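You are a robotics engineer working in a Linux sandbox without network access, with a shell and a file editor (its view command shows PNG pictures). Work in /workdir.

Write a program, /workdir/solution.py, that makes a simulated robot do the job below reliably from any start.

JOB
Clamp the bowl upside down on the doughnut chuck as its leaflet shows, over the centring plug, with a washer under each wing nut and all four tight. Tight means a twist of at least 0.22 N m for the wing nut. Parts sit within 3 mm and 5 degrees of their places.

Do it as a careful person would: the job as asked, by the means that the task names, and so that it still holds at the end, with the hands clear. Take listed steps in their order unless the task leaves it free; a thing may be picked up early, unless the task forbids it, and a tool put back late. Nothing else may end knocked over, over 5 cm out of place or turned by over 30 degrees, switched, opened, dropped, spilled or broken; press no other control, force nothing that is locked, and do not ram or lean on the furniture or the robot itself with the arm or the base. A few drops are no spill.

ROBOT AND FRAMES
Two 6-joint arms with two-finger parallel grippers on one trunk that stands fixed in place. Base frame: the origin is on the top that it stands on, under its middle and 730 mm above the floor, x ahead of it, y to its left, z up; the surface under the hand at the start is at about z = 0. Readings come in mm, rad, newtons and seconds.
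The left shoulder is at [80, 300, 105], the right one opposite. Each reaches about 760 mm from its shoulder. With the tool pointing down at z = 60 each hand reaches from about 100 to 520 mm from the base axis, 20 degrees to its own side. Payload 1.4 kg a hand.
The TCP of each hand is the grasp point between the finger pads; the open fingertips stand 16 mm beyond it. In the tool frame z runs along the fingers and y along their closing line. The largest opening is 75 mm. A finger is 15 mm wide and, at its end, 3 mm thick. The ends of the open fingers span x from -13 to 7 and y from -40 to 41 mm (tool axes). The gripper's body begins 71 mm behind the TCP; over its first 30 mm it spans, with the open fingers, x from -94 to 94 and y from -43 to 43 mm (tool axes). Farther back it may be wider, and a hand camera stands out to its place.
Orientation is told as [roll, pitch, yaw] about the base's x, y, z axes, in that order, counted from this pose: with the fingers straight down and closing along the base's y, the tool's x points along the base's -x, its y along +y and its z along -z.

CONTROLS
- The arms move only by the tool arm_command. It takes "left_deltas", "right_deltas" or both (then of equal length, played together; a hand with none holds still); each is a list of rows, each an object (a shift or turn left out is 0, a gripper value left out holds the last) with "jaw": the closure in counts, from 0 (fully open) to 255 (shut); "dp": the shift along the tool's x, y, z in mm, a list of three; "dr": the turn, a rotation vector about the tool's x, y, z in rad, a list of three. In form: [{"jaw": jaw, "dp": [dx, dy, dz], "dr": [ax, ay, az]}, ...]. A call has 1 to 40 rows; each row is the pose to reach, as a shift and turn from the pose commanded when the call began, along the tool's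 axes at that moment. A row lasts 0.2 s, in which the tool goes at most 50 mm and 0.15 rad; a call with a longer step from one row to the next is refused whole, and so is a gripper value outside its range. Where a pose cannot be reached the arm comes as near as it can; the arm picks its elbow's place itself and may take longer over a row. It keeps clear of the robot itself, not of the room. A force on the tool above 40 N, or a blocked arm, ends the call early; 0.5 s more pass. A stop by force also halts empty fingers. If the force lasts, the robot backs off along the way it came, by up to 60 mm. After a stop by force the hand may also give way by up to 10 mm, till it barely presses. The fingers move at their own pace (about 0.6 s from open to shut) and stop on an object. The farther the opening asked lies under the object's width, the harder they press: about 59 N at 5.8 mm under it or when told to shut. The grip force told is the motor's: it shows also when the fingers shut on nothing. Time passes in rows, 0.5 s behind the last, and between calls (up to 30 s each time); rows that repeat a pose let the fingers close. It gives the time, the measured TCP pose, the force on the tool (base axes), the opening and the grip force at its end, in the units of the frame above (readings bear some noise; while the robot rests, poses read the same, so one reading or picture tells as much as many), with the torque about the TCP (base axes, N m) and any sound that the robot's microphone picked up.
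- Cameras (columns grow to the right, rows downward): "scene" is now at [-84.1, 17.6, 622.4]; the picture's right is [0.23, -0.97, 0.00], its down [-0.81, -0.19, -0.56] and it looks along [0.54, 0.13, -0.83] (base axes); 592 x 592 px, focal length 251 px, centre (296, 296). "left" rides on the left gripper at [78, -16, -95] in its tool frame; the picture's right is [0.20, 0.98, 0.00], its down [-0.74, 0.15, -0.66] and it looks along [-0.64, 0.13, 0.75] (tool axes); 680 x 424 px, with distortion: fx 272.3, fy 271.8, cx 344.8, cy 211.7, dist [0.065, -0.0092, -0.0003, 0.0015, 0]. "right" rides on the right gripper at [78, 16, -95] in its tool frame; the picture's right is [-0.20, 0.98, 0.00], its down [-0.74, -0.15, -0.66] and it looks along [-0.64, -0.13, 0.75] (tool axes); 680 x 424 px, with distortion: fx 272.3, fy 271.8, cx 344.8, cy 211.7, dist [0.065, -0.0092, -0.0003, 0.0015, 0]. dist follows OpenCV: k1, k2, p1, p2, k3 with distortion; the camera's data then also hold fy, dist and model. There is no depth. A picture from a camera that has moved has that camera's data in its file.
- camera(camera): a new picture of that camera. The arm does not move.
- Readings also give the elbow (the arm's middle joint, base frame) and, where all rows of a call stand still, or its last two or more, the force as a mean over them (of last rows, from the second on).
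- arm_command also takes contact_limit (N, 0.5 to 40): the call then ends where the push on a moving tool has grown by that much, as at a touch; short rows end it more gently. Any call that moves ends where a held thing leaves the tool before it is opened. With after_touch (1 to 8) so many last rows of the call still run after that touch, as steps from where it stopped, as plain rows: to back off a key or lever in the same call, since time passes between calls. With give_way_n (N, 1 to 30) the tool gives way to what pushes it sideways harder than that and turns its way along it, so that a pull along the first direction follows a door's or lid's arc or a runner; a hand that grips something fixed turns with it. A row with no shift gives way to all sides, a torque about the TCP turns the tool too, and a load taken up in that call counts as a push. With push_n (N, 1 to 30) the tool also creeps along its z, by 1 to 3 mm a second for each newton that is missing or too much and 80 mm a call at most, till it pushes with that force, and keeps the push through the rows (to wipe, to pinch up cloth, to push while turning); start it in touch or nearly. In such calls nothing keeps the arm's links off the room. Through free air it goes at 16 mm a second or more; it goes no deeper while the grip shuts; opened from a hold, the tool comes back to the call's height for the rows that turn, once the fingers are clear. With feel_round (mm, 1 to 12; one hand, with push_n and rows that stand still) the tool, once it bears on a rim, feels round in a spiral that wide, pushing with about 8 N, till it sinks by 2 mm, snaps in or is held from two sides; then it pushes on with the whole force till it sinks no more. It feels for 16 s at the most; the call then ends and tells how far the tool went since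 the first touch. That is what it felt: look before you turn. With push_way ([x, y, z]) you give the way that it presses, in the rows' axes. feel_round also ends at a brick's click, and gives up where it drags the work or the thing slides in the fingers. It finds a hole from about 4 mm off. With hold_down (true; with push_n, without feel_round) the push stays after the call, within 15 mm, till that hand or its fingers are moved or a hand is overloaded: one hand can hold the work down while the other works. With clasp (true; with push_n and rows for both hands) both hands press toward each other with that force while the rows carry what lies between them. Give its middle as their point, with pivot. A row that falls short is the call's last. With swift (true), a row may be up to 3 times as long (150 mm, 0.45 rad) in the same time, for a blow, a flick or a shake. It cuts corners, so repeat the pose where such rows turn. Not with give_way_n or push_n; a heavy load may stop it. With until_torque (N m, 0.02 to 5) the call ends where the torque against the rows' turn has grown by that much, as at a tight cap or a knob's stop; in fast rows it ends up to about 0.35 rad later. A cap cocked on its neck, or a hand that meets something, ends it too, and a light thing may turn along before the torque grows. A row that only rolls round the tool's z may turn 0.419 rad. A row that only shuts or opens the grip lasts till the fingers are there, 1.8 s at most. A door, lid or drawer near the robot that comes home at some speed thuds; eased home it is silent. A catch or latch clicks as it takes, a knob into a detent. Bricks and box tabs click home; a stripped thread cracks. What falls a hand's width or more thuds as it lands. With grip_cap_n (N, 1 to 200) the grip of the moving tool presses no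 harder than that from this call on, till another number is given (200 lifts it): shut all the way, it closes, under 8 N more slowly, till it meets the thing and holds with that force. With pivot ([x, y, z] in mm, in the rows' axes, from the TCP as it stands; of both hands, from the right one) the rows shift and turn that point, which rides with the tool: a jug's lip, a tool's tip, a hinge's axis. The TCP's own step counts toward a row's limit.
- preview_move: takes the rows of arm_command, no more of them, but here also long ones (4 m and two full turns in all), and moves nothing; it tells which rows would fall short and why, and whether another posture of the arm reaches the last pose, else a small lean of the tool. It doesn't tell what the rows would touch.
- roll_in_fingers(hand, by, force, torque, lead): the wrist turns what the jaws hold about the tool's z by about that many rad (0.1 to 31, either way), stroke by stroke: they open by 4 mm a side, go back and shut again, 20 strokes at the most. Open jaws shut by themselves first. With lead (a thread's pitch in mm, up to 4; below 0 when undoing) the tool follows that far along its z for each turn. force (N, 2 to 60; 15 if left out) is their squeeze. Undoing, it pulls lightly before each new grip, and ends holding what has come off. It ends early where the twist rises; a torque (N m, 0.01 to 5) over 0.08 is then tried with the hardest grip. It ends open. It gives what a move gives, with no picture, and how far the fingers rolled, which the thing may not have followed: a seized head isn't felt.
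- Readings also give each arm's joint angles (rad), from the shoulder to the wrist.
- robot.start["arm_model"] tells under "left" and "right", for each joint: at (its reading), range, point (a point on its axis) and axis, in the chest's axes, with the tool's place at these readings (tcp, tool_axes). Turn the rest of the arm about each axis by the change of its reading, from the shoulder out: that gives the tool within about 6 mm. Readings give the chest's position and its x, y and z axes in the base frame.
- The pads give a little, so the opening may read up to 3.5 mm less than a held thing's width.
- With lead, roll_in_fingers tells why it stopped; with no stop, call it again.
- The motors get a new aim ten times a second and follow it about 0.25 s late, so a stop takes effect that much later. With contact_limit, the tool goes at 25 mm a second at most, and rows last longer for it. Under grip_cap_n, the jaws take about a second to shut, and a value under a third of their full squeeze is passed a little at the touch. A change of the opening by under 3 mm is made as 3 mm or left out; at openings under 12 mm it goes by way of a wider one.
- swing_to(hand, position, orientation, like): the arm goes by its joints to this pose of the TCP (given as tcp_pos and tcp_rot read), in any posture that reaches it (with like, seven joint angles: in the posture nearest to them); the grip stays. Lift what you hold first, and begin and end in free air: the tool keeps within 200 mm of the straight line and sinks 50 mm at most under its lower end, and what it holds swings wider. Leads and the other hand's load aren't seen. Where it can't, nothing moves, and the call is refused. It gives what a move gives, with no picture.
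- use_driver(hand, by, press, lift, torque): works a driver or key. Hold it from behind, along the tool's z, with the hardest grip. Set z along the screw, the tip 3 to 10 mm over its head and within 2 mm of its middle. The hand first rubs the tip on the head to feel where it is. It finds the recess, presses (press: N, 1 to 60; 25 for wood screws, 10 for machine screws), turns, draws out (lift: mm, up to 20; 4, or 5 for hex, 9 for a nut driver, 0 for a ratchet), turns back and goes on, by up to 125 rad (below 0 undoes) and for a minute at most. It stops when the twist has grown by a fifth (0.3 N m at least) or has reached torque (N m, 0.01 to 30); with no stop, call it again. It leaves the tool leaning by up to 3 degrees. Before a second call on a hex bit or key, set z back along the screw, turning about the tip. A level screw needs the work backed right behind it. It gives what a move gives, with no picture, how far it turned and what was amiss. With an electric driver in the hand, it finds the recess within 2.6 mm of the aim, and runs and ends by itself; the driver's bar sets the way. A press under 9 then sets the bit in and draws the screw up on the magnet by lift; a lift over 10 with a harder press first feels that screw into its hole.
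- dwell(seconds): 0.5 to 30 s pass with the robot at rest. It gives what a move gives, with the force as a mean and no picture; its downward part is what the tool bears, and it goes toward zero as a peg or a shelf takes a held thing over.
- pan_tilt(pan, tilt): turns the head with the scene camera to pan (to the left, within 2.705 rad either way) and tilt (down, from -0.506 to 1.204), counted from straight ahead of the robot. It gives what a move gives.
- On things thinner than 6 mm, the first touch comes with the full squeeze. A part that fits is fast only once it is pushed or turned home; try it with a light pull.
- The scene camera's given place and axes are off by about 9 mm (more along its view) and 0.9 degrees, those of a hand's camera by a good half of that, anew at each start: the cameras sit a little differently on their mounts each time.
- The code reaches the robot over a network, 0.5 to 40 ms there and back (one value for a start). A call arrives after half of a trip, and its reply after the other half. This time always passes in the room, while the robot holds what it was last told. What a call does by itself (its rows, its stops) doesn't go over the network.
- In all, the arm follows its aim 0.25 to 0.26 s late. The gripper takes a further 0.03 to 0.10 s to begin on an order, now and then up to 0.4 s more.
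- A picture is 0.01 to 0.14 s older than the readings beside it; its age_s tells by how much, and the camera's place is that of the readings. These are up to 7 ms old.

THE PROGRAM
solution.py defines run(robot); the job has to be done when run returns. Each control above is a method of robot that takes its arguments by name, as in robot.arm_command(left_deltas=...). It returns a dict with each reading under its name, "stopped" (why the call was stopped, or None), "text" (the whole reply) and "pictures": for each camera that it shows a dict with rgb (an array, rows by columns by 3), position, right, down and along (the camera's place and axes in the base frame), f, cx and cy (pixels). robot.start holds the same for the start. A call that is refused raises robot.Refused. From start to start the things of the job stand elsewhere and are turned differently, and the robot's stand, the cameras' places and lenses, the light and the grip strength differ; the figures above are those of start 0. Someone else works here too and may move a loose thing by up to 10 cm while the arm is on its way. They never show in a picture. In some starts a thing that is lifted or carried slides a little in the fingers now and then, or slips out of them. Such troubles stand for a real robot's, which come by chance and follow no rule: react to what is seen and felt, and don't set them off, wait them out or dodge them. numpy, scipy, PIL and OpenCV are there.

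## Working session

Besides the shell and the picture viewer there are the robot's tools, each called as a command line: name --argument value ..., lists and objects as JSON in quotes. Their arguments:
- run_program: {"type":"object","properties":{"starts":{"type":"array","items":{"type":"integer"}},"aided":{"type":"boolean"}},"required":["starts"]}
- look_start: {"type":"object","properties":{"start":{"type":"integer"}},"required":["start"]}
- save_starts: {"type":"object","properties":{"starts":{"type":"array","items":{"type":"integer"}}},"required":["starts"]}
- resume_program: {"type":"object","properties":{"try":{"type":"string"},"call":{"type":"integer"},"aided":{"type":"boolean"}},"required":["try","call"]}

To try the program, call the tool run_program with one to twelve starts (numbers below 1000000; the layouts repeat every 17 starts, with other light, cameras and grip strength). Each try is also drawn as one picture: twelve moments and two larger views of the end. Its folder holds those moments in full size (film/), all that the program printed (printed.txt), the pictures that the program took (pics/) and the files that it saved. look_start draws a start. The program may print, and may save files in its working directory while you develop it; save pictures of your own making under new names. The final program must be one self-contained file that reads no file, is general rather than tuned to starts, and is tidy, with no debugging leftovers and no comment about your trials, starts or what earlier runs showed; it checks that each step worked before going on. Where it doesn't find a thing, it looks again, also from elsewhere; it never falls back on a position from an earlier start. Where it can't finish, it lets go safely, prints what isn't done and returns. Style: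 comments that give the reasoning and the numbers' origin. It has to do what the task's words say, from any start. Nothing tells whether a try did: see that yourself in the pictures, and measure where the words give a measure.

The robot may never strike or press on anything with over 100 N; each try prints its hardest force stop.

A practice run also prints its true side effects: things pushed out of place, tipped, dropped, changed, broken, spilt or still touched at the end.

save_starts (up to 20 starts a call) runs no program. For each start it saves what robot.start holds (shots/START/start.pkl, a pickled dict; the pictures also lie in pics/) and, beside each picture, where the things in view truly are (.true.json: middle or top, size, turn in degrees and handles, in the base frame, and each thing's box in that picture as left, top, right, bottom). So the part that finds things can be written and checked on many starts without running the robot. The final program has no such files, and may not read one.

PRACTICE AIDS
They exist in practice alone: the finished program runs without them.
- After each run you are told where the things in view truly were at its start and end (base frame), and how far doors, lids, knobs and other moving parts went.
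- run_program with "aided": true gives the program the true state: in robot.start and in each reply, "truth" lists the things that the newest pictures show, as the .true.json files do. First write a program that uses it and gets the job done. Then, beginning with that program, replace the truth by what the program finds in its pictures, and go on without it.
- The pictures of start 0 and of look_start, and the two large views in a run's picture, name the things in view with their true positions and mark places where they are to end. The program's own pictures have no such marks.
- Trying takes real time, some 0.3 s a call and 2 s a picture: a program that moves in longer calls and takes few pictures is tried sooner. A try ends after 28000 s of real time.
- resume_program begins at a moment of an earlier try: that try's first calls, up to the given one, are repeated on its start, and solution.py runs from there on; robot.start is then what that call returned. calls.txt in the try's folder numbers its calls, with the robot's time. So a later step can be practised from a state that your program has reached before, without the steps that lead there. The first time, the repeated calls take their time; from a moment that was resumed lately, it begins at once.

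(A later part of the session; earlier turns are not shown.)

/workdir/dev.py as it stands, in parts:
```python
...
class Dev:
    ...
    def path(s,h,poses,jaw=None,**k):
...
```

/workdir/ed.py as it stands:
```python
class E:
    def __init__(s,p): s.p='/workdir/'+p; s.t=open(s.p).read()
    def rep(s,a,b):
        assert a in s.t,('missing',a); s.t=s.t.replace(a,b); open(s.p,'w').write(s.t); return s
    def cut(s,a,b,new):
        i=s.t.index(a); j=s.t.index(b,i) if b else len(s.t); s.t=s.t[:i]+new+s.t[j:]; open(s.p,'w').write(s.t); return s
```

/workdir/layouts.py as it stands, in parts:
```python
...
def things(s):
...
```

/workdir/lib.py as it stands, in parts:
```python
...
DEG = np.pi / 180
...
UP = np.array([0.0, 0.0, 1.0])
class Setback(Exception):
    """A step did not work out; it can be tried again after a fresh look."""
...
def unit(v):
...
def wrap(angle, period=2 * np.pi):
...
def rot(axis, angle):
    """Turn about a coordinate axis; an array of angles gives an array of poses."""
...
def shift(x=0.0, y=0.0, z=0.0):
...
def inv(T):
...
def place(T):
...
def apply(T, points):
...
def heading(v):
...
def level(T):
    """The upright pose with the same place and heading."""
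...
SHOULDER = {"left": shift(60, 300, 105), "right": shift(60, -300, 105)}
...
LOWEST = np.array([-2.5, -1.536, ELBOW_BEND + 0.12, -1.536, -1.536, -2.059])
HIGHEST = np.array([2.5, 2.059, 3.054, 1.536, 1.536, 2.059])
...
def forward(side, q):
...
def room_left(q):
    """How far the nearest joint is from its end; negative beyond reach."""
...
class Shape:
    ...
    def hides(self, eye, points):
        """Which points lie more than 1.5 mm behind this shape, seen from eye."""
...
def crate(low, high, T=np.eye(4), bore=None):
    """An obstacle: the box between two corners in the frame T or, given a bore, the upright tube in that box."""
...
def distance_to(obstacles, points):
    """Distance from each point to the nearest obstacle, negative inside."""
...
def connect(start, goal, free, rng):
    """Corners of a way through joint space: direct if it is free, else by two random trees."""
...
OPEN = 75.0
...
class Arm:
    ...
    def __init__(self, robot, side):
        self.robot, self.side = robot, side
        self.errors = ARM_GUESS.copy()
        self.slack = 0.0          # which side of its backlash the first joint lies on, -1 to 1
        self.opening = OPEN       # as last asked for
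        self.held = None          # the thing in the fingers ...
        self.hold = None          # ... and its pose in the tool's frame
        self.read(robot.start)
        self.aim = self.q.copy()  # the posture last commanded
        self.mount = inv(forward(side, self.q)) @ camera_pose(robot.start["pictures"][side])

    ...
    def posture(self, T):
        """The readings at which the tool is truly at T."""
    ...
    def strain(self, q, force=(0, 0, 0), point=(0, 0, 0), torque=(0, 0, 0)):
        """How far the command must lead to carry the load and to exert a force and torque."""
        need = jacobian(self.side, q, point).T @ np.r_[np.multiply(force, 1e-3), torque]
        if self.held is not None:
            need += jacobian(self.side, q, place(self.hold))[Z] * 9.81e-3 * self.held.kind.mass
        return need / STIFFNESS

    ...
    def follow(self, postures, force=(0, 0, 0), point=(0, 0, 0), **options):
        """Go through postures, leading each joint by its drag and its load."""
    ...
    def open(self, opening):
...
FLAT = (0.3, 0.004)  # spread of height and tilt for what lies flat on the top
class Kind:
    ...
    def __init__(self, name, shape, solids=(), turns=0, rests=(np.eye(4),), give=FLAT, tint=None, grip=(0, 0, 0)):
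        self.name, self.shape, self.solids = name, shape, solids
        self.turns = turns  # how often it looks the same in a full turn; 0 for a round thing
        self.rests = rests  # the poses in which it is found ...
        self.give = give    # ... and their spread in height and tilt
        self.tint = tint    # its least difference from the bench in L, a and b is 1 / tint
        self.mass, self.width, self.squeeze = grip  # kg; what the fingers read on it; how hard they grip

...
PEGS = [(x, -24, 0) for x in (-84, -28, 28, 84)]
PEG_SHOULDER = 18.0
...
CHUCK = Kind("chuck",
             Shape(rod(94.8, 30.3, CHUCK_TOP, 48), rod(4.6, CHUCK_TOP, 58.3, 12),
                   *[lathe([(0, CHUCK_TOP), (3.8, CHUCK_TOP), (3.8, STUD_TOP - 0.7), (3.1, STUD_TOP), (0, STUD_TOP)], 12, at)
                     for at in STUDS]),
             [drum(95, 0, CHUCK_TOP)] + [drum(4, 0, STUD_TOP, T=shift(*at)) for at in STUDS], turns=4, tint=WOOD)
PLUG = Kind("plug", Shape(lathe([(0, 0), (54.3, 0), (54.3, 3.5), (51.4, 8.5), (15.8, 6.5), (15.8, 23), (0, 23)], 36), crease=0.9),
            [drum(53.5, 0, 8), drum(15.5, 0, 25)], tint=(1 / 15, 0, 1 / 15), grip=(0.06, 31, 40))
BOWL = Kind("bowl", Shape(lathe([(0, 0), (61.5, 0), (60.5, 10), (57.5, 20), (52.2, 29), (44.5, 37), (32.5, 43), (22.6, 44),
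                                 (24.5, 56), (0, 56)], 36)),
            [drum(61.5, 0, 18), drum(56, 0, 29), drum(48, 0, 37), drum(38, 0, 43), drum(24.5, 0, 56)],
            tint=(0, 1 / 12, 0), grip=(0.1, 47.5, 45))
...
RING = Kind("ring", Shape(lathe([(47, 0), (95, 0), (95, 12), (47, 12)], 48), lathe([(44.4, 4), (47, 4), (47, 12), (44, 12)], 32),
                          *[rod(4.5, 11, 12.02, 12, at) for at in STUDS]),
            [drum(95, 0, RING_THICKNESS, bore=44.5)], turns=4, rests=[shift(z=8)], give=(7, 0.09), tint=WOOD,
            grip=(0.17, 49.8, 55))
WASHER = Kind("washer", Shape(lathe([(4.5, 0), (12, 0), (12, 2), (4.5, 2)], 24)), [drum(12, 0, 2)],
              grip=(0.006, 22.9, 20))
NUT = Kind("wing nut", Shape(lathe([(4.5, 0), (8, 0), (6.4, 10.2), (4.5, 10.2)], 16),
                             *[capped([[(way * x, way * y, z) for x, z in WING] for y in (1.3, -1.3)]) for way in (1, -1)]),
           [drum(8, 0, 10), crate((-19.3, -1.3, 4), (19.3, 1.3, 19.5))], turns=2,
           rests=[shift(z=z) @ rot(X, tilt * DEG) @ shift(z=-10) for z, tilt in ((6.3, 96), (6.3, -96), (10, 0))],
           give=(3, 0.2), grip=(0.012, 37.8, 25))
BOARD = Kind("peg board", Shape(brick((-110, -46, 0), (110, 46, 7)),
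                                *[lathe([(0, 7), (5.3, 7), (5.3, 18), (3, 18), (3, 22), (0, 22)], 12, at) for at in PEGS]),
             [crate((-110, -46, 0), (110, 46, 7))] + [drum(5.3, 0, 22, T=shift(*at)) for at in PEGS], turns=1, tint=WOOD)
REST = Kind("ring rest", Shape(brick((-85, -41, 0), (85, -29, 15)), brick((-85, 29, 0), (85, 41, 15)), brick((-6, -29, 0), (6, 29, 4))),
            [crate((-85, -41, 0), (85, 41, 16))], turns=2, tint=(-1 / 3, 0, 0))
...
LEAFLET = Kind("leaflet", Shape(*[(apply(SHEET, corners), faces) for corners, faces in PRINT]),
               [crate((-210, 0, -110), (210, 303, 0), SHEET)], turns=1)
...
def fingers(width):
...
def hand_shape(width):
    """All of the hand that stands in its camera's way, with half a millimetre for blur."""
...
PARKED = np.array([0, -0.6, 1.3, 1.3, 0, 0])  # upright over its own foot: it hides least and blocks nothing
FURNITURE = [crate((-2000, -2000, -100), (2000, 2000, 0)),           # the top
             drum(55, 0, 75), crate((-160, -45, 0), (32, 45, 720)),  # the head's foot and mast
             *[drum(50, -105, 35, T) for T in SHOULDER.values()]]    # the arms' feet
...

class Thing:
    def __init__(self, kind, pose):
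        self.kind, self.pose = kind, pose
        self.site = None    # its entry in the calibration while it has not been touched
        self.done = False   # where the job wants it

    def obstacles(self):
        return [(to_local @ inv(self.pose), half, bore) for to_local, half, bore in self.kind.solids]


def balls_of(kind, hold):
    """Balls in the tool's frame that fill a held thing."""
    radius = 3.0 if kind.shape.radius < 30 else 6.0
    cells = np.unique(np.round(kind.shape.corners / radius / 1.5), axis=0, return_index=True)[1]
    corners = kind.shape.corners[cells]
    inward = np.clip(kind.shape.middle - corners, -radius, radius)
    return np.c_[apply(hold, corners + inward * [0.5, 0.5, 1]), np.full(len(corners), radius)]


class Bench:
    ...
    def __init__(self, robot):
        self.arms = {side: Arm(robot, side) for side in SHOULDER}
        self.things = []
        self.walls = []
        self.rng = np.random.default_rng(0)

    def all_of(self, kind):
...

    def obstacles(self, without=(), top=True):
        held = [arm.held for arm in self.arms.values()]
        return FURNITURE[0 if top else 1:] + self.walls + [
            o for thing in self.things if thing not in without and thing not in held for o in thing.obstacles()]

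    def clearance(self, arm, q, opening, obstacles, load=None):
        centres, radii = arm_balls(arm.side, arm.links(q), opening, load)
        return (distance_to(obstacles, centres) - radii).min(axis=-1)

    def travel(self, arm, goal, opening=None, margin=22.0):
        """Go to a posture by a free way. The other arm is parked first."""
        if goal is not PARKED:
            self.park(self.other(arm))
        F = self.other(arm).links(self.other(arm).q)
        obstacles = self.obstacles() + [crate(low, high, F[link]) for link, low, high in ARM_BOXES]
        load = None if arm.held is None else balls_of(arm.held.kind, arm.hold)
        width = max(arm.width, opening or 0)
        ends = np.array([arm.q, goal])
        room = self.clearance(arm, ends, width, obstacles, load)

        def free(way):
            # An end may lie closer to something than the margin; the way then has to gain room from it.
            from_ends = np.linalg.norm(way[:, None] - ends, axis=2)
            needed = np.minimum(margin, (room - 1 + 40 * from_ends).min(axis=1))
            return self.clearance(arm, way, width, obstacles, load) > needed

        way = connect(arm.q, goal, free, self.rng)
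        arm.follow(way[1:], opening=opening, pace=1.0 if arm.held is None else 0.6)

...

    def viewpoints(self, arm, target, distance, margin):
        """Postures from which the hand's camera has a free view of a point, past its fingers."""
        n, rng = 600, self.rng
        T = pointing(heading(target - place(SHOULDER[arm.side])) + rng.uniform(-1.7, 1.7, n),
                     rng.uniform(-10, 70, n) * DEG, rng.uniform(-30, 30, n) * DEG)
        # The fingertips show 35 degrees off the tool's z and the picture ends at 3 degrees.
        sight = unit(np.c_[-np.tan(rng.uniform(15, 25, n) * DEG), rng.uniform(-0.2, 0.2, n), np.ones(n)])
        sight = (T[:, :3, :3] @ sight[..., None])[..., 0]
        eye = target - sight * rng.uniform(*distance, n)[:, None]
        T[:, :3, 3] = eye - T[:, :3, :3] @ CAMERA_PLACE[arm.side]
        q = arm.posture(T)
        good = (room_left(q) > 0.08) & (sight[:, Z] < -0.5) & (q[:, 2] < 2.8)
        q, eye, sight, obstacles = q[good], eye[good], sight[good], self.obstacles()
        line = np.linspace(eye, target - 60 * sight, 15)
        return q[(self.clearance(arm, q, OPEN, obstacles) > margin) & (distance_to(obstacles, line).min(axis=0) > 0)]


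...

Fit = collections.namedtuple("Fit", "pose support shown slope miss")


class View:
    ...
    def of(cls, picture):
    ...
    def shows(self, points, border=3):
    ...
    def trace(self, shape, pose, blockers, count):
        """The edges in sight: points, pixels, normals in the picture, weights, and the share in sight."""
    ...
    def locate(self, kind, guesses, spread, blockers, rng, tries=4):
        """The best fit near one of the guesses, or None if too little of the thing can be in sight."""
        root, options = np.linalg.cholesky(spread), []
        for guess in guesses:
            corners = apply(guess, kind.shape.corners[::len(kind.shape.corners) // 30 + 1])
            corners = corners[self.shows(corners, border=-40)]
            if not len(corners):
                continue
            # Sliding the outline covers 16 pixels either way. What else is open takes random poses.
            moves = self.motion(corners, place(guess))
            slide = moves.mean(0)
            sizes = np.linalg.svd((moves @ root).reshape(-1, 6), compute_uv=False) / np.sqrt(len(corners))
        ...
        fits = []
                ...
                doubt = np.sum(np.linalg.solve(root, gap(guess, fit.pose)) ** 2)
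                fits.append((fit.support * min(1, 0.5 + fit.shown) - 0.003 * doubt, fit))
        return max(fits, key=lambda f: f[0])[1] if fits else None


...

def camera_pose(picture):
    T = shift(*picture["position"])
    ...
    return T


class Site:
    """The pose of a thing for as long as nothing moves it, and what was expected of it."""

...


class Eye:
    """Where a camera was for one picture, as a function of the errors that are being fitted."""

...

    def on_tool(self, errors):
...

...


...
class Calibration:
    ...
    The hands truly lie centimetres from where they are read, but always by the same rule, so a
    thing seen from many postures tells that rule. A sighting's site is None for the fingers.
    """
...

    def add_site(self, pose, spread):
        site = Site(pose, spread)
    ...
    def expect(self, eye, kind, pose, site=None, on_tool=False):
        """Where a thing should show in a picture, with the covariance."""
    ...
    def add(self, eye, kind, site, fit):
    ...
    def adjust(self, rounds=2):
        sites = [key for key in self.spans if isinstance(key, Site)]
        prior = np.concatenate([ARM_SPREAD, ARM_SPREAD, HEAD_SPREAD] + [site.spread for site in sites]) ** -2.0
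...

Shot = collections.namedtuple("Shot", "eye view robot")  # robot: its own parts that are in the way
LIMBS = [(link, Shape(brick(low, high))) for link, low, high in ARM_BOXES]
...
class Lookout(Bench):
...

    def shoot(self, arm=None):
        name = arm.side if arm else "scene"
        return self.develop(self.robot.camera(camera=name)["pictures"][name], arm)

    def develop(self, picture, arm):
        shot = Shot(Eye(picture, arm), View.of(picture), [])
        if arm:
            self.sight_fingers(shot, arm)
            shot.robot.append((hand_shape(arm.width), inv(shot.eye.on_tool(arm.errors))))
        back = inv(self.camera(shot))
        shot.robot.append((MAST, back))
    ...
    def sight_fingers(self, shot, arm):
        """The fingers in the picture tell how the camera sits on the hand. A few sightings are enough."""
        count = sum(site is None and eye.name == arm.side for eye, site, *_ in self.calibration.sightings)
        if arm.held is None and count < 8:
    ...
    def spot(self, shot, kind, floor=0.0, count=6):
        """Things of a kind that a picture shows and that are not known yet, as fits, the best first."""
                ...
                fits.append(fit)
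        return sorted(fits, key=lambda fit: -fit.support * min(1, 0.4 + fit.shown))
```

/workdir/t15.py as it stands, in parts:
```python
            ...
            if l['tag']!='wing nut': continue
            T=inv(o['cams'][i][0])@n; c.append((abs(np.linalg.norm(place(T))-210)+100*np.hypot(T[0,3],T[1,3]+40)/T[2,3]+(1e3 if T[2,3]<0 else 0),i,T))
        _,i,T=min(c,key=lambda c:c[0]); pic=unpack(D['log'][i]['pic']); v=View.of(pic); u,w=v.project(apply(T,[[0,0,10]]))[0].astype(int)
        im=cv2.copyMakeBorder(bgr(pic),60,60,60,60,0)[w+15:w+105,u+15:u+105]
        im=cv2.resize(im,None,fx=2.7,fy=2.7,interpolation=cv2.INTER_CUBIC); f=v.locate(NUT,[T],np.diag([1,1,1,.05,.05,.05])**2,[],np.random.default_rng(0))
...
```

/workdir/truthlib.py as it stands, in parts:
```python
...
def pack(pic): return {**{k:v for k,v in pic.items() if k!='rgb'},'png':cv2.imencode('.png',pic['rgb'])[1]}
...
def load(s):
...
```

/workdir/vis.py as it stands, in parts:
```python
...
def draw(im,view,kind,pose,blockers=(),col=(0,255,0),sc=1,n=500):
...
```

View /workdir/view/c.png

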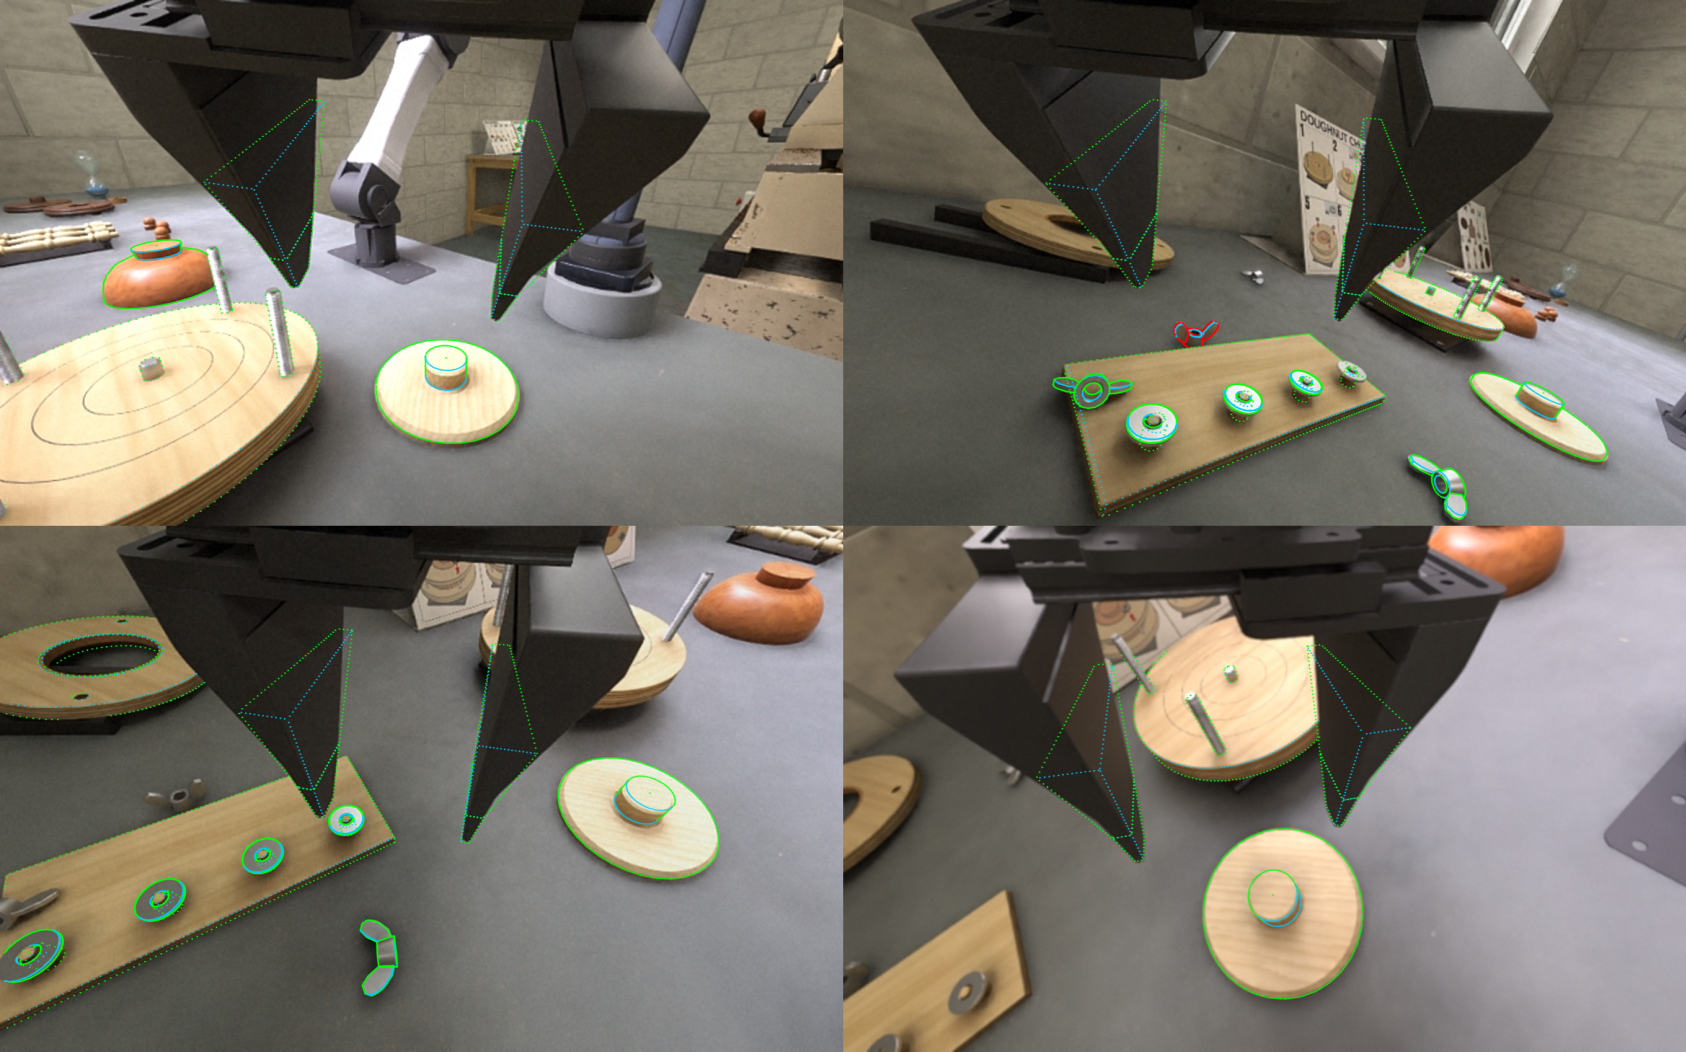

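```bash
cd /workdir && sed -i 's/c.append((abs/c.append((1e4*(not View.of(unpack(l["pic"])).shows(place(T)[None])[0])+abs/' t15.py && sed -i 's/        im=cv2.copyMake/        if not (0<u<680 and 0<w<424): continue\n        im=cv2.copyMake/' t15.py && python3 t15.py 18 20 24 26 31 28
```

```text
(no output)
```

View /workdir/view/c.png

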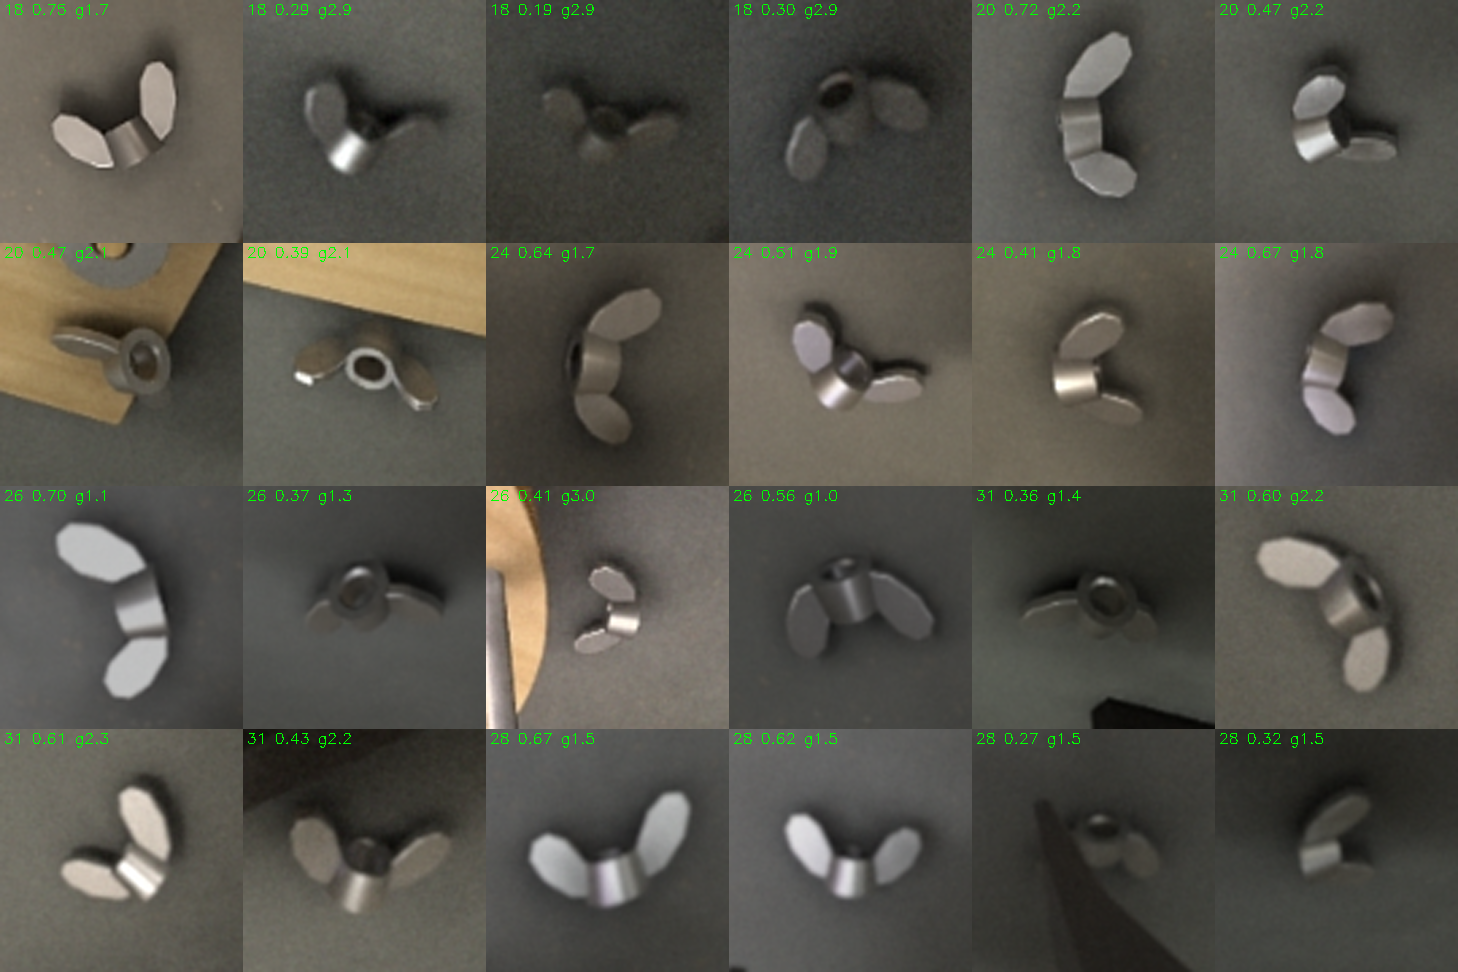

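```bash
cd /workdir && cp -r src src_v0 && cp lib.py lib_v0.py && python3 - <<'EOF'
from ed import E
e=E('src/f_bench.py')
e.cut('class Thing:','def balls_of','''class Thing:
    """A thing for as long as nothing moves it: its pose as fitted, and what was expected of that."""

    def __init__(self, kind, pose, spread):
        self.kind, self.pose, self.guess, self.spread = kind, pose, pose, np.array(spread, float)
        self.sights = []   # the directions from which a hand's camera has seen it
        self.done = False  # it is where the job wants it

    @property
    def middle(self):
        return apply(self.pose, [self.kind.shape.middle])[0]

    def obstacles(self):
        return [(to_local @ inv(self.pose), half, bore) for to_local, half, bore in self.kind.solids]


''')
e.cut('    def obstacles(self, without=(), top=True)','    def clearance','''    def obstacles(self, but=None, top=True):
        return FURNITURE[0 if top else 1:] + self.walls + [
            o for thing in self.things if thing is not but for o in thing.obstacles()]

''')
e.rep('balls_of(arm.held.kind, arm.hold)','balls_of(arm.held, arm.hold)')
e.cut('    def viewpoints',None,'''    def viewpoints(self, arm, target, distance, margin):
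        """Postures from which the hand's camera has a free view of a point, with their lines of sight."""
        n, rng = 3000, self.rng
        # The fingers fill the picture's lower half, so the point has to show in the upper one.
        u, v = rng.uniform(-0.65, 0.65, n), rng.uniform(0.25, 0.5, n)
        ray = rot(Z, rng.uniform(-np.pi, np.pi, n)) @ rot(X, np.pi - rng.uniform(0, 60, n) * DEG)
        camera = (shift(*target) @ ray @ shift(z=-rng.uniform(*distance, n)) @ rot(Z, rng.uniform(-np.pi, np.pi, n))
                  @ rot(X, -v) @ rot(Y, -u))
        q = arm.posture(camera @ inv(arm.mount))
        good = np.flatnonzero((room_left(q) > 0.08) & (q[:, 2] < 2.8))[:300]
        q, eye, sight, obstacles = q[good], place(camera[good]), ray[good, :3, Z], self.obstacles()
        line = np.linspace(eye, target - 65 * sight, 15)
        good = (self.clearance(arm, q, OPEN, obstacles) > margin) & (distance_to(obstacles, line).min(axis=0) > 0)
        return q[good], sight[good]
''')
e=E('src/d_arm.py')
e.rep('self.held.kind.mass','self.held.mass').rep('# the thing in the fingers ...','# the kind of thing in the fingers ...')
e=E('src/h_calib.py')
e.cut('class Site:','class Eye:','')
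e.cut('    def add_site','    def camera','''    def enter(self, thing):
        self.spans[thing] = slice(len(self.spread), len(self.spread) + 6)
        self.spread = block_diag(self.spread, np.diag(thing.spread ** 2))

''')
e.rep("A sighting's site is None for the fingers.","A sighting's thing is None for the fingers.").rep('isinstance(key, Site)','isinstance(key, Thing)')
e.t=e.t.replace('sites','things').replace('site','thing'); e.rep('import' if 0 else 'thing','thing')
e=E('src/i_look.py')
e.rep('sum(site is None and eye.name == arm.side for eye, site, *_','sum(thing is None and eye.name == arm.side for eye, thing, *_')
EOF
cat src/h_calib.py | sed -n 40,110p
```

```text
class Calibration:
    """Fits the errors of both arms and of all cameras, and the places of things, to all sightings.

    The hands truly lie centimetres from where they are read, but always by the same rule, so a
    thing seen from many postures tells that rule. A sighting's thing is None for the fingers.
    """

    def __init__(self, arms):
        self.errors = {"left": arms["left"].errors, "right": arms["right"].errors, "scene": np.zeros(6)}
        n = len(ARM_GUESS)
        self.spans = {"left": slice(0, n), "right": slice(n, 2 * n), "scene": slice(2 * n, 2 * n + 6)}
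        self.sightings = []
        self.spread = np.diag(np.r_[ARM_SPREAD, ARM_SPREAD, HEAD_SPREAD] ** 2)

    def enter(self, thing):
        self.spans[thing] = slice(len(self.spread), len(self.spread) + 6)
        self.spread = block_diag(self.spread, np.diag(thing.spread ** 2))

    def camera(self, eye, on_tool=False):
        return with_slopes(eye.on_tool if on_tool else eye.pose, self.errors[eye.name])

    def relative(self, eye, camera, pose, thing):
        """A pose in the camera's frame, and its steps per unknown."""
        T, slopes = inv(camera[0]) @ pose, camera[1]
        J = np.zeros((6, len(self.spread)))
        J[:, self.spans[eye.name]] = -slopes
        J[:3, self.spans[eye.name]] += np.cross(place(T), slopes[3:].T).T
        if thing is not None:
            J[:, self.spans[thing]] = turned(camera[0]).T
        return T, J

    @staticmethod
    def floor(eye, kind, T):
        """What no fit explains: play in the arm, and edges that blur by a quarter of a pixel."""
        sight, blur = place(T), 0.25 / 270 * np.linalg.norm(place(T)) / kind.shape.radius
        play = 1.5 if eye.name == "scene" else 0.2 + 0.0007 * np.linalg.norm(sight)
        return block_diag(play ** 2 * np.eye(3) + blur ** 2 * np.outer(sight, sight), (0.002 + 1.5 * blur) ** 2 * np.eye(3))

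    def expect(self, eye, kind, pose, thing=None, on_tool=False):
        """Where a thing should show in a picture, with the covariance."""
        T, J = self.relative(eye, self.camera(eye, on_tool), pose, thing)
        return T, J @ self.spread @ J.T + self.floor(eye, kind, T)

    def add(self, eye, kind, thing, fit):
        whiten = np.linalg.inv(np.linalg.cholesky(np.eye(6) + fit.slope @ self.floor(eye, kind, fit.pose) @ fit.slope.T))
        self.sightings.append((eye, thing, fit.pose, whiten @ fit.slope, whiten @ fit.miss))

    def adjust(self, rounds=2):
        things = [key for key in self.spans if isinstance(key, Thing)]
        prior = np.concatenate([ARM_SPREAD, ARM_SPREAD, HEAD_SPREAD] + [thing.spread for thing in things]) ** -2.0
        for count in range(rounds):
            pull = np.concatenate([ARM_GUESS - self.errors["left"], ARM_GUESS - self.errors["right"], -self.errors["scene"]]
                                  + [gap(thing.pose, thing.guess) for thing in things])
            camera = functools.lru_cache(None)(self.camera)
            slopes, misses = [], []
            for eye, thing, seen, slope, miss in self.sightings:
                T, J = self.relative(eye, camera(eye, thing is None), thing.pose if thing else np.eye(4), thing)
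                slopes.append(slope @ J)
                misses.append(miss - slope @ gap(seen, T))
            J, misses, step = np.vstack(slopes), np.concatenate(misses), None
            for _ in range(4):
                # A sighting that the others contradict loses its say.
                w = 1.0 if step is None else np.repeat(1 / (1 + ((misses - J @ step).reshape(-1, 6) ** 2).sum(1) / 16), 6)
                normal = J.T * w @ J + np.diag(prior)
                step = np.linalg.solve(normal, J.T * w @ misses + prior * pull)
            for name, errors in self.errors.items():
                errors += step[self.spans[name]]
            for thing in things:
                thing.pose = moved(thing.pose, step[self.spans[thing]])
```

```bash
cd /workdir && python3 - <<'EOF'
from ed import E
e=E('src/f_bench.py')
e.rep('''        self.walls = []
''','')
e.rep('''    def obstacles(self, but=None, top=True):
        return FURNITURE[0 if top else 1:] + self.walls + [
''','''    def walls(self):
        """The leaflet leans on the wall with one corner, and the chuck is fixed square to that wall."""
        if not (self.all_of(LEAFLET) and self.all_of(CHUCK)):
            return []
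        leaflet, chuck = (level(self.all_of(kind)[0].pose) for kind in (LEAFLET, CHUCK))
        askew = np.clip(wrap(heading(chuck[:3, X]) - heading(leaflet[:3, X]), np.pi / 2), -0.25, 0.25)
        return [crate((-2000, 96 + 210 * abs(np.sin(askew)), 0), (2000, 1000, 2000), leaflet @ rot(Z, askew))]

    def obstacles(self, but=None, top=True):
        return FURNITURE[0 if top else 1:] + self.walls() + [
''')
e.rep('''        self.done = False ''','''        self.misses = 0    # pictures in a row that should have shown it and did not
        self.done = False ''')
e.rep('''        way = connect(arm.q, goal, free, self.rng)
''','''        # Loose things may have been moved, so a long way leads over them: with the upper arm drawn back.
        corners = [arm.q, goal]
        tips = place(forward(arm.side, ends))
        if np.linalg.norm(tips[0] - tips[1]) > 90:
            high = np.clip(ends + np.outer(np.clip(170 - tips[:, Z], 0, 130) / 400, [0, -1, 0, 1, 0, 0]),
                           LOWEST + 0.02, HIGHEST - 0.02)
            corners[1:1] = high[free(high)]
        way = [arm.q] + [q for a, b in zip(corners, corners[1:]) for q in connect(a, b, free, self.rng)[1:]]
''')
e=E('src/i_look.py')
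e.rep('''Shot = collections.namedtuple("Shot", "eye view robot")  # robot: its own parts that are in the way''',
'''# robot: its own parts that are in the way; fits: of the things that were sighted in the picture
Shot = collections.namedtuple("Shot", "eye view robot fits")''')
e.rep('View.of(picture), [])','View.of(picture), [], {})')
e.rep('''            shot.robot.append((hand_shape(arm.width), inv(shot.eye.on_tool(arm.errors))))
''','''            tool = inv(shot.eye.on_tool(arm.errors))
            shot.robot.append((hand_shape(arm.width), tool))
            if arm.held is not None:
                shot.robot.append((arm.held.shape, tool @ arm.hold))
''')
e.rep('''    def shoot(self, arm=None):
        name = arm.side if arm else "scene"
        return self.develop(self.robot.camera(camera=name)["pictures"][name], arm)
''','''    def shoot(self, arm=None):
        name = arm.side if arm else "scene"
        return self.develop(self.robot.camera(camera=name)["pictures"][name], arm)
''')
e.rep('''        return sorted(fits, key=lambda fit: -fit.support * min(1, 0.4 + fit.shown))
''','''        return sorted(fits, key=lambda fit: -fit.merit)
''')
e=E('src/g_sight.py')
e.rep('''Fit = collections.namedtuple("Fit", "pose support shown slope miss")
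''','''class Fit(collections.namedtuple("Fit", "pose support shown slope miss")):
    """support: the share of the outline in sight that lies on edges; shown: the share in sight;
    slope and miss: the least-squares equations that the edges give for a step from this pose."""

    @property
    def merit(self):
        return self.support * min(1, 0.45 + self.shown)
''')
e.rep('fit.support * min(1, 0.5 + fit.shown) - 0.003','fit.merit - 0.003')
e=E('src/e_parts.py')
e.rep('''        self.mass, self.width''','''        self.small = shape.radius < 30
        self.mass, self.width''')
e.rep('''rests=[shift(z=z) @ rot(X, tilt * DEG) @ shift(z=-10) for z, tilt in ((6.3, 96), (6.3, -96), (10, 0))],''',
'''rests=[shift(z=z) @ rot(X, tilt * DEG) @ shift(z=-10)  # lying, leaning on an edge, standing
                  for z, tilt in ((6.3, 96), (6.3, -96), (13, 122), (13, -122), (10, 0))],''')
E('src/f_bench.py').rep('3.0 if kind.shape.radius < 30 else 6.0','3.0 if kind.small else 6.0')
EOF
cat > src/j_survey.py <<'EOF'


# ---------------------------------------------------------------- knowing where everything is

# In the order in which they hide each other least.
STOCK = {LEAFLET: 1, RING: 1, CHUCK: 1, BOARD: 1, BOWL: 1, PLUG: 1, REST: 1, WASHER: 4, NUT: 4}
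SPOTS = np.array([(x, y, 0) for x in range(-50, 900, 50) for y in range(-750, 751, 50)], float)


class Survey(Lookout):
    """Keeps the list of things true: sights them in every picture, and searches for those that are missing."""

    def __init__(self, robot):
        super().__init__(robot)
        self.leads = []                   # (merit, kind, pose) of what may be a missing thing
        self.seen = np.zeros(len(SPOTS))  # how well each spot of the bench has been searched
        self.lost_at = {}                 # where a kind was last known to be

    def enter(self, kind, pose, spread):
        self.things.append(Thing(kind, pose, spread))
        self.calibration.enter(self.things[-1])
        return self.things[-1]

    def lose(self, thing):
        if thing in self.things:
            self.things.remove(thing)
        self.lost_at[thing.kind] = thing.middle
        self.seen[:] = 0

    def missing(self, kind):
        return STOCK[kind] - len(self.all_of(kind)) - sum(arm.held is kind for arm in self.arms.values())

    def record(self, shot, thing, fit):
        shot.fits[thing] = fit
        self.calibration.add(shot.eye, thing.kind, thing, fit)
        thing.misses = 0
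        if shot.eye.name != "scene":
            thing.sights.append(unit(thing.middle - place(self.camera(shot))))

    def adopt(self, shot, kind, fit):
        """Enter a thing that was spotted, as resting on a level surface."""
        pose = self.camera(shot) @ fit.pose
        if kind.give is FLAT:
            pose = level(pose)
            pose[Z, 3] = 0
        thing = self.enter(kind, pose, kind.spread(40, 0.2))
        self.record(shot, thing, fit)
        self.calibration.adjust()
        return thing

    def sight(self, shot, thing):
        """Fit a known thing near where it should show. Bare bench gives a support near 0.1, clutter 0.3."""
        kind, blockers = thing.kind, self.blockers(shot, thing)
        guess, spread = self.calibration.expect(shot.eye, kind, thing.pose, thing)
        distance = np.linalg.norm(apply(guess, [kind.shape.middle]))
        shown = shot.view.trace(kind.shape, guess, blockers, 60)[-1]
        if distance > (300 if kind.small else 1000 if shot.eye.name == "scene" else 650) or shown < 0.35:
            return
        doubt = np.sqrt(np.trace(spread[:3, :3]))
        fit = shot.view.locate(kind, [guess], spread, blockers, self.rng, tries=4 if doubt > 2 else 2)
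        if fit and fit.merit > (0.28 if kind is NUT and doubt < 4 else 0.42):
            self.record(shot, thing, fit)
            if doubt > 4:
                self.calibration.adjust()
        elif shown > 0.75 and distance < 450:
            thing.misses += 1

    def look(self, arm=None):
        """Take a picture and learn from it where things are, where they have gone, and where to look for them."""
        shot = self.shoot(arm)
        for thing in sorted(self.things, key=lambda thing: (thing.kind.small, -len(thing.sights))):
            self.sight(shot, thing)
            if thing.misses >= 3 and not (thing.done or thing.kind.small or thing.kind in (CHUCK, LEAFLET)):
                self.lose(thing)
        if shot.fits:
            self.calibration.adjust(1)
        return shot

    def note_leads(self, shot, kinds):
        for kind in kinds:
            if self.missing(kind) > 0:
                self.leads += [(fit.merit, kind, self.camera(shot) @ fit.pose) for fit in self.spot(shot, kind, count=5)]

    def look_at(self, target, distances, unlike=(), arm=None):
        """Look at a point with a hand's camera: from high above, where bare metal shows bright, but unlike earlier sights."""
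        for farther in (1, 1.4, 2):
            options = []
            for arm in self.arms.values():
                if arm.held is None:
                    q, sight = self.viewpoints(arm, target, np.multiply(distances, farther), 45)
                    alike = np.max(sight @ np.reshape([*unlike, UP], (-1, 3)).T, axis=1, initial=-1)
                    cost = (np.arccos(-sight[:, Z]) + 1.5 * np.maximum(0.5 - np.arccos(alike.clip(-1, 1)), 0)
                            + 0.04 * np.linalg.norm(q - arm.q, axis=1))
                    options += [(cost[k], arm, q[k]) for k in np.argsort(cost)[:1]]
            if options:
                _, arm, q = min(options, key=lambda option: option[0])
                self.travel(arm, q, opening=OPEN, margin=35)
                return self.look(arm)
        return None

    def look_closely(self, kind, pose, unlike=()):
        return self.look_at(apply(pose, [kind.shape.middle])[0], (175, 215) if kind.small else (230, 300), unlike)

    def check(self, thing, sights=1):
        """Look at a thing until it has been seen so often; lose it if three pictures do not show it."""
        tried = list(thing.sights)
        for _ in range(sights + 2):
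            if len(thing.sights) >= sights or thing not in self.things:
                break
            shot = self.look_closely(thing.kind, thing.pose, tried)
            if shot:
                tried.append(unit(thing.middle - place(self.camera(shot))))
        if not thing.sights:
            self.lose(thing)
        return thing in self.things

    def search_further(self, kind):
        """Look at the part of the bench that is likeliest to hold the kind and has been searched least."""
        known = np.array([thing.middle for thing in self.things])
        near = self.lost_at.get(kind, np.median(known, axis=0))
        reach = np.min([np.linalg.norm(SPOTS - place(T), axis=1) for T in SHOULDER.values()], axis=0)
        likely = np.exp(-np.linalg.norm(SPOTS - near, axis=1) / 250) * (reach < 780) * (distance_to(self.obstacles(top=False), SPOTS) > 0)
        apart = np.linalg.norm(SPOTS[:, None] - SPOTS, axis=2)
        best = np.argmax(np.exp(-(apart / 110) ** 2) @ (likely * np.exp(-self.seen)))
        shot = self.look_at(SPOTS[best], (260, 330))
        self.seen += np.exp(-(apart[best] / 80) ** 2)
        return shot

    def note_searched(self, shot):
        points = apply(inv(self.camera(shot)), SPOTS)
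        shown = shot.view.shows(points, border=20)
        for shape, at in self.blockers(shot):
            shown[shown] = ~shape.hides(place(inv(at)), apply(inv(at), points[shown]))
        self.seen += 3 * shown * (self.camera(shot)[Z, 3] / np.linalg.norm(points, axis=1)) ** 8

    def find(self, kind):
        """Search for one more thing of a kind: follow the best lead, or else look where no picture has looked."""
        for _ in range(24):
            self.leads = [(merit, k, pose) for merit, k, pose in self.leads if merit > (0.31 if k is NUT else 0.45)
                          and all(np.linalg.norm(place(pose) - thing.middle) > 1.3 * k.shape.radius for thing in self.all_of(k))]
            mine = [lead for lead in self.leads if lead[1] is kind]
            if mine:
                pose = max(mine, key=lambda lead: lead[0])[2]
                shot = self.look_closely(kind, pose)
            else:
                shot = self.search_further(kind)
            if shot:
                self.note_searched(shot)
                self.note_leads(shot, [other for other in (BOARD, BOWL, PLUG, REST) if other is not kind])
                for fit in self.spot(shot, kind):
                    at = self.camera(shot) @ fit.pose
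                    if fit.merit > (0.45 if kind is NUT else 0.58) and place(fit.pose)[Z] < 350:
                        if self.missing(kind) > 0 and all(np.linalg.norm(place(at) - thing.middle) > kind.shape.radius
                                                          for thing in self.all_of(kind)):
                            self.adopt(shot, kind, fit)
                    else:
                        self.leads.append((fit.merit, kind, at))
            if mine:
                self.leads = [lead for lead in self.leads if lead[1] is not kind or np.linalg.norm(place(lead[2] - pose)) > 25]
            if self.missing(kind) <= 0:
                return
        raise Setback(f"no {kind.name} to be found")

    def take_stock(self):
        """See to it that all things of the job are known."""
        for kind in (RING, CHUCK, BOARD, BOWL, PLUG, WASHER, NUT):
            if kind is WASHER and self.missing(kind) > 0:
                self.look_at_pegs()
            if self.missing(kind) > 0:
                self.find(kind)

    def look_at_pegs(self):
        board = self.all_of(BOARD)[0]
        self.check(board, 2)
        pegs = [board.pose @ shift(x, y, PEG_SHOULDER) for x, y, _ in PEGS]
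        washers = [self.enter(WASHER, pose, (1.5, 1.5, 0.5, 0.02, 0.02, 1e-3)) for pose in pegs
                   if all(np.linalg.norm(place(pose - washer.pose)) > 15 for washer in self.all_of(WASHER))]
        for washer in washers:
            self.check(washer)

    def overview(self):
        """Find the large things with the head's camera, before and after the arms have made way."""
        shots = [self.develop(self.robot.start["pictures"]["scene"], None)]
        for arm in self.arms.values():
            arm.follow([np.r_[arm.q[0], PARKED[1:]], PARKED])
        for pans in ((0.45, -0.45), (0, 0.9, -0.9)):
            for pan in pans:
                self.robot.pan_tilt(pan=pan, tilt=0.95)
                shots.append(self.shoot())
            for kind, enough in ((LEAFLET, 0.42), (RING, 0.6), (CHUCK, 0.55), (BOARD, 0.6), (BOWL, 0.6), (PLUG, 0.65), (REST, 0.55)):
                if self.missing(kind):
                    fits = [(fit, shot) for shot in shots for fit in self.spot(shot, kind, count=4)]
                    fits.sort(key=lambda pair: -pair[0].merit)
                    self.leads += [(fit.merit, kind, self.camera(shot) @ fit.pose) for fit, shot in fits]
                    if fits and fits[0][0].merit > enough:
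                        thing = self.adopt(fits[0][1], kind, fits[0][0])
                        for shot in shots:
                            if thing not in shot.fits:
                                self.sight(shot, thing)
            if not (self.missing(LEAFLET) or self.missing(CHUCK)):
                return
        raise Setback("the chuck and its leaflet are not to be seen")

    def calibrate(self, arm):
        """Look at the large things nearest to the arm from postures as unlike each other as can be."""
        postures = [arm.q]
        for count, rank in enumerate((0, 0, 1, 1, 2, 0, 1)):
            large = sorted((thing for thing in self.things if thing.kind in (CHUCK, RING, BOARD, BOWL, PLUG)),
                           key=lambda thing: np.linalg.norm(thing.middle - place(SHOULDER[arm.side])))
            for farther in (1, 1.4, 2):
                q, _ = self.viewpoints(arm, large[rank % len(large)].middle, np.multiply((230, 320), farther), 50)
                if len(q) > 5:
                    novelty = np.linalg.norm(q[:, None] - postures, axis=2).min(axis=1)
                    postures.append(q[np.argmax(novelty) if count else np.argmin(novelty)])
                    self.travel(arm, postures[-1], opening=30 if count == 1 else OPEN, margin=50)
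                    shot = self.look(arm)
                    if count > 2:
                        self.note_leads(shot, (RING, BOARD, BOWL, PLUG, REST, NUT))
                    break
EOF
cat > harness.py <<'EOF'
"""Development wrapper: counts calls, checkpoints state, draws fits, compares with the truth."""
import sys,os,time,pickle,io,traceback; sys.path.insert(0,'/workdir')
import lib; from vis import *
cv2.setNumThreads(1)
NAMED={k:v for k,v in vars(lib).items() if isinstance(v,Kind)}
class Rec:
    def __init__(s,robot,n=0): s._r=robot;s.start=robot.start;s.n=n;s.last=robot.start;s.Refused=robot.Refused;s.truth=[];s.pic=None;s.t=0
    def __getattr__(s,name):
        if name.startswith('_'): raise AttributeError
        def f(**k):
            r=getattr(s._r,name)(**k);s.n+=1;s.t=r.get('time_s',s.t)
            if 'left_tcp_pos' in r: s.last=r
            if name=='camera': s.pic=r['pictures'][k['camera']];s.truth=r.get('truth',[])
            x=[l for l in r['text'].split('\n') if l and not l.startswith(('left_','right_','chest','head','time_s','stops so')) and 'joints allow' not in l]
            if name!='camera' and x: log('  >',x)
            return r
        return f
RB=None
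def log(*a):
    with open('log.txt','a') as f: print(RB.n if RB else '',*a,file=f)
def say(*a): log(*a); print(RB.n,*a)
class Pk(pickle.Pickler):
    def persistent_id(s,o):
        if isinstance(o,Rec): return 'robot'
        if isinstance(o,Kind): return next(k for k,v in NAMED.items() if v is o)
        if o is FLAT: return 'FLAT'
def save(job,path):
    with open(path,'wb') as f: Pk(f).dump(job)
def restore(path,robot=None):
    class U(pickle.Unpickler):
        def persistent_load(s,i): return robot if i=='robot' else getattr(lib,i)
    return U(open(path,'rb')).load()
def centre(t): return apply(t.pose,[[0,0,next((h for k,h in KINDS.values() if k is t.kind),0)]])[0]
def versus(t,truth):
    c=[u for u in truth if KINDS.get(u['name'],(0,))[0] is t.kind]
    if not c: return None
    u=min(c,key=lambda u:np.linalg.norm(centre(t)-u['centre'])); return centre(t)-u['centre'],u
def wrapm(cls,name,before=None,after=None):
    f=getattr(cls,name)
    def g(s,*a,**k):
        if before: before(s,*a,**k)
        r=f(s,*a,**k)
        if after: after(s,r,*a,**k)
        return r
    setattr(cls,name,g)
def hook(robot,n=0):
    global RB; RB=Rec(robot,n); os.makedirs('st',exist_ok=True)
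    def shot_before(s,arm=None): s._state=None
    def looked(s,shot,arm=None):
        im=bgr(RB.pic,2)
        for t in s.things:
            if t in shot.fits: draw(im,shot.view,t.kind,shot.fits[t].pose,s.blockers(shot,t),sc=2,n=300)
            elif t.misses: draw(im,shot.view,t.kind,inv(s.camera(shot))@t.pose,s.blockers(shot,t),(0,0,255),sc=2,n=100)
        cv2.imwrite(f'st/{RB.n:04d}.jpg',im[::-1,::-1] if arm else im,[1,80])
        log('look',shot.eye.name,*[f'{t.kind.name[:5]} {f.merit:.2f}' for t,f in shot.fits.items()],'| miss',*[t.kind.name[:5] for t in s.things if t.misses],sep=' ')
    wrapm(Survey,'look',after=looked)
    def preshoot(s,arm=None): pickle.dump(None,io.BytesIO()); save(s,'st/tmp.pkl')
    def shotdone(s,shot,arm=None): os.rename('st/tmp.pkl',f'st/{RB.n:04d}.pkl'); pickle.dump((pack(RB.pic),RB.truth),open(f'st/{RB.n:04d}.pic','wb'))
    wrapm(Lookout,'shoot',preshoot,shotdone)
    wrapm(Survey,'adopt',after=lambda s,t,shot,kind,fit:log('adopt',kind.name,f'{fit.merit:.2f}',centre(t)))
    wrapm(Survey,'lose',before=lambda s,t:say('lose',t.kind.name,centre(t)))
    wrapm(Survey,'find',before=lambda s,k:log('find',k.name))
    wrapm(Survey,'search_further',before=lambda s,k:log('search',k.name))
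    wrapm(Survey,'look_closely',before=lambda s,k,p,*a:log('close look',k.name,place(p)))
    return RB
EOF
cat > solution.py <<'EOF'
import sys; sys.path.insert(0,'/workdir')
from harness import *
def run(robot):
    rb=hook(robot); t0=time.time(); j=Survey(rb); start=int(os.getcwd().split('start')[-1])
    try:
        j.overview(); say('overview',[t.kind.name[:5] for t in j.things],f'{time.time()-t0:.0f}s')
        for a in j.arms.values(): j.calibrate(a)
        j.take_stock()
        for n in j.all_of(NUT): j.check(n,2)
    except Setback as e: say('SETBACK',e)
    T=layouts.things(start%17)
    say(f'{time.time()-t0:.0f}s robot {rb.t:.0f}s',*[f'{t.kind.name[:4]}{np.linalg.norm(v[0]):.1f}/{len(t.sights)}' for t in j.things if (v:=versus(t,T))])
    save(j,'st/end.pkl')
EOF
python3 build.py && python3 -c "import harness"
```

```text
(no output)
```

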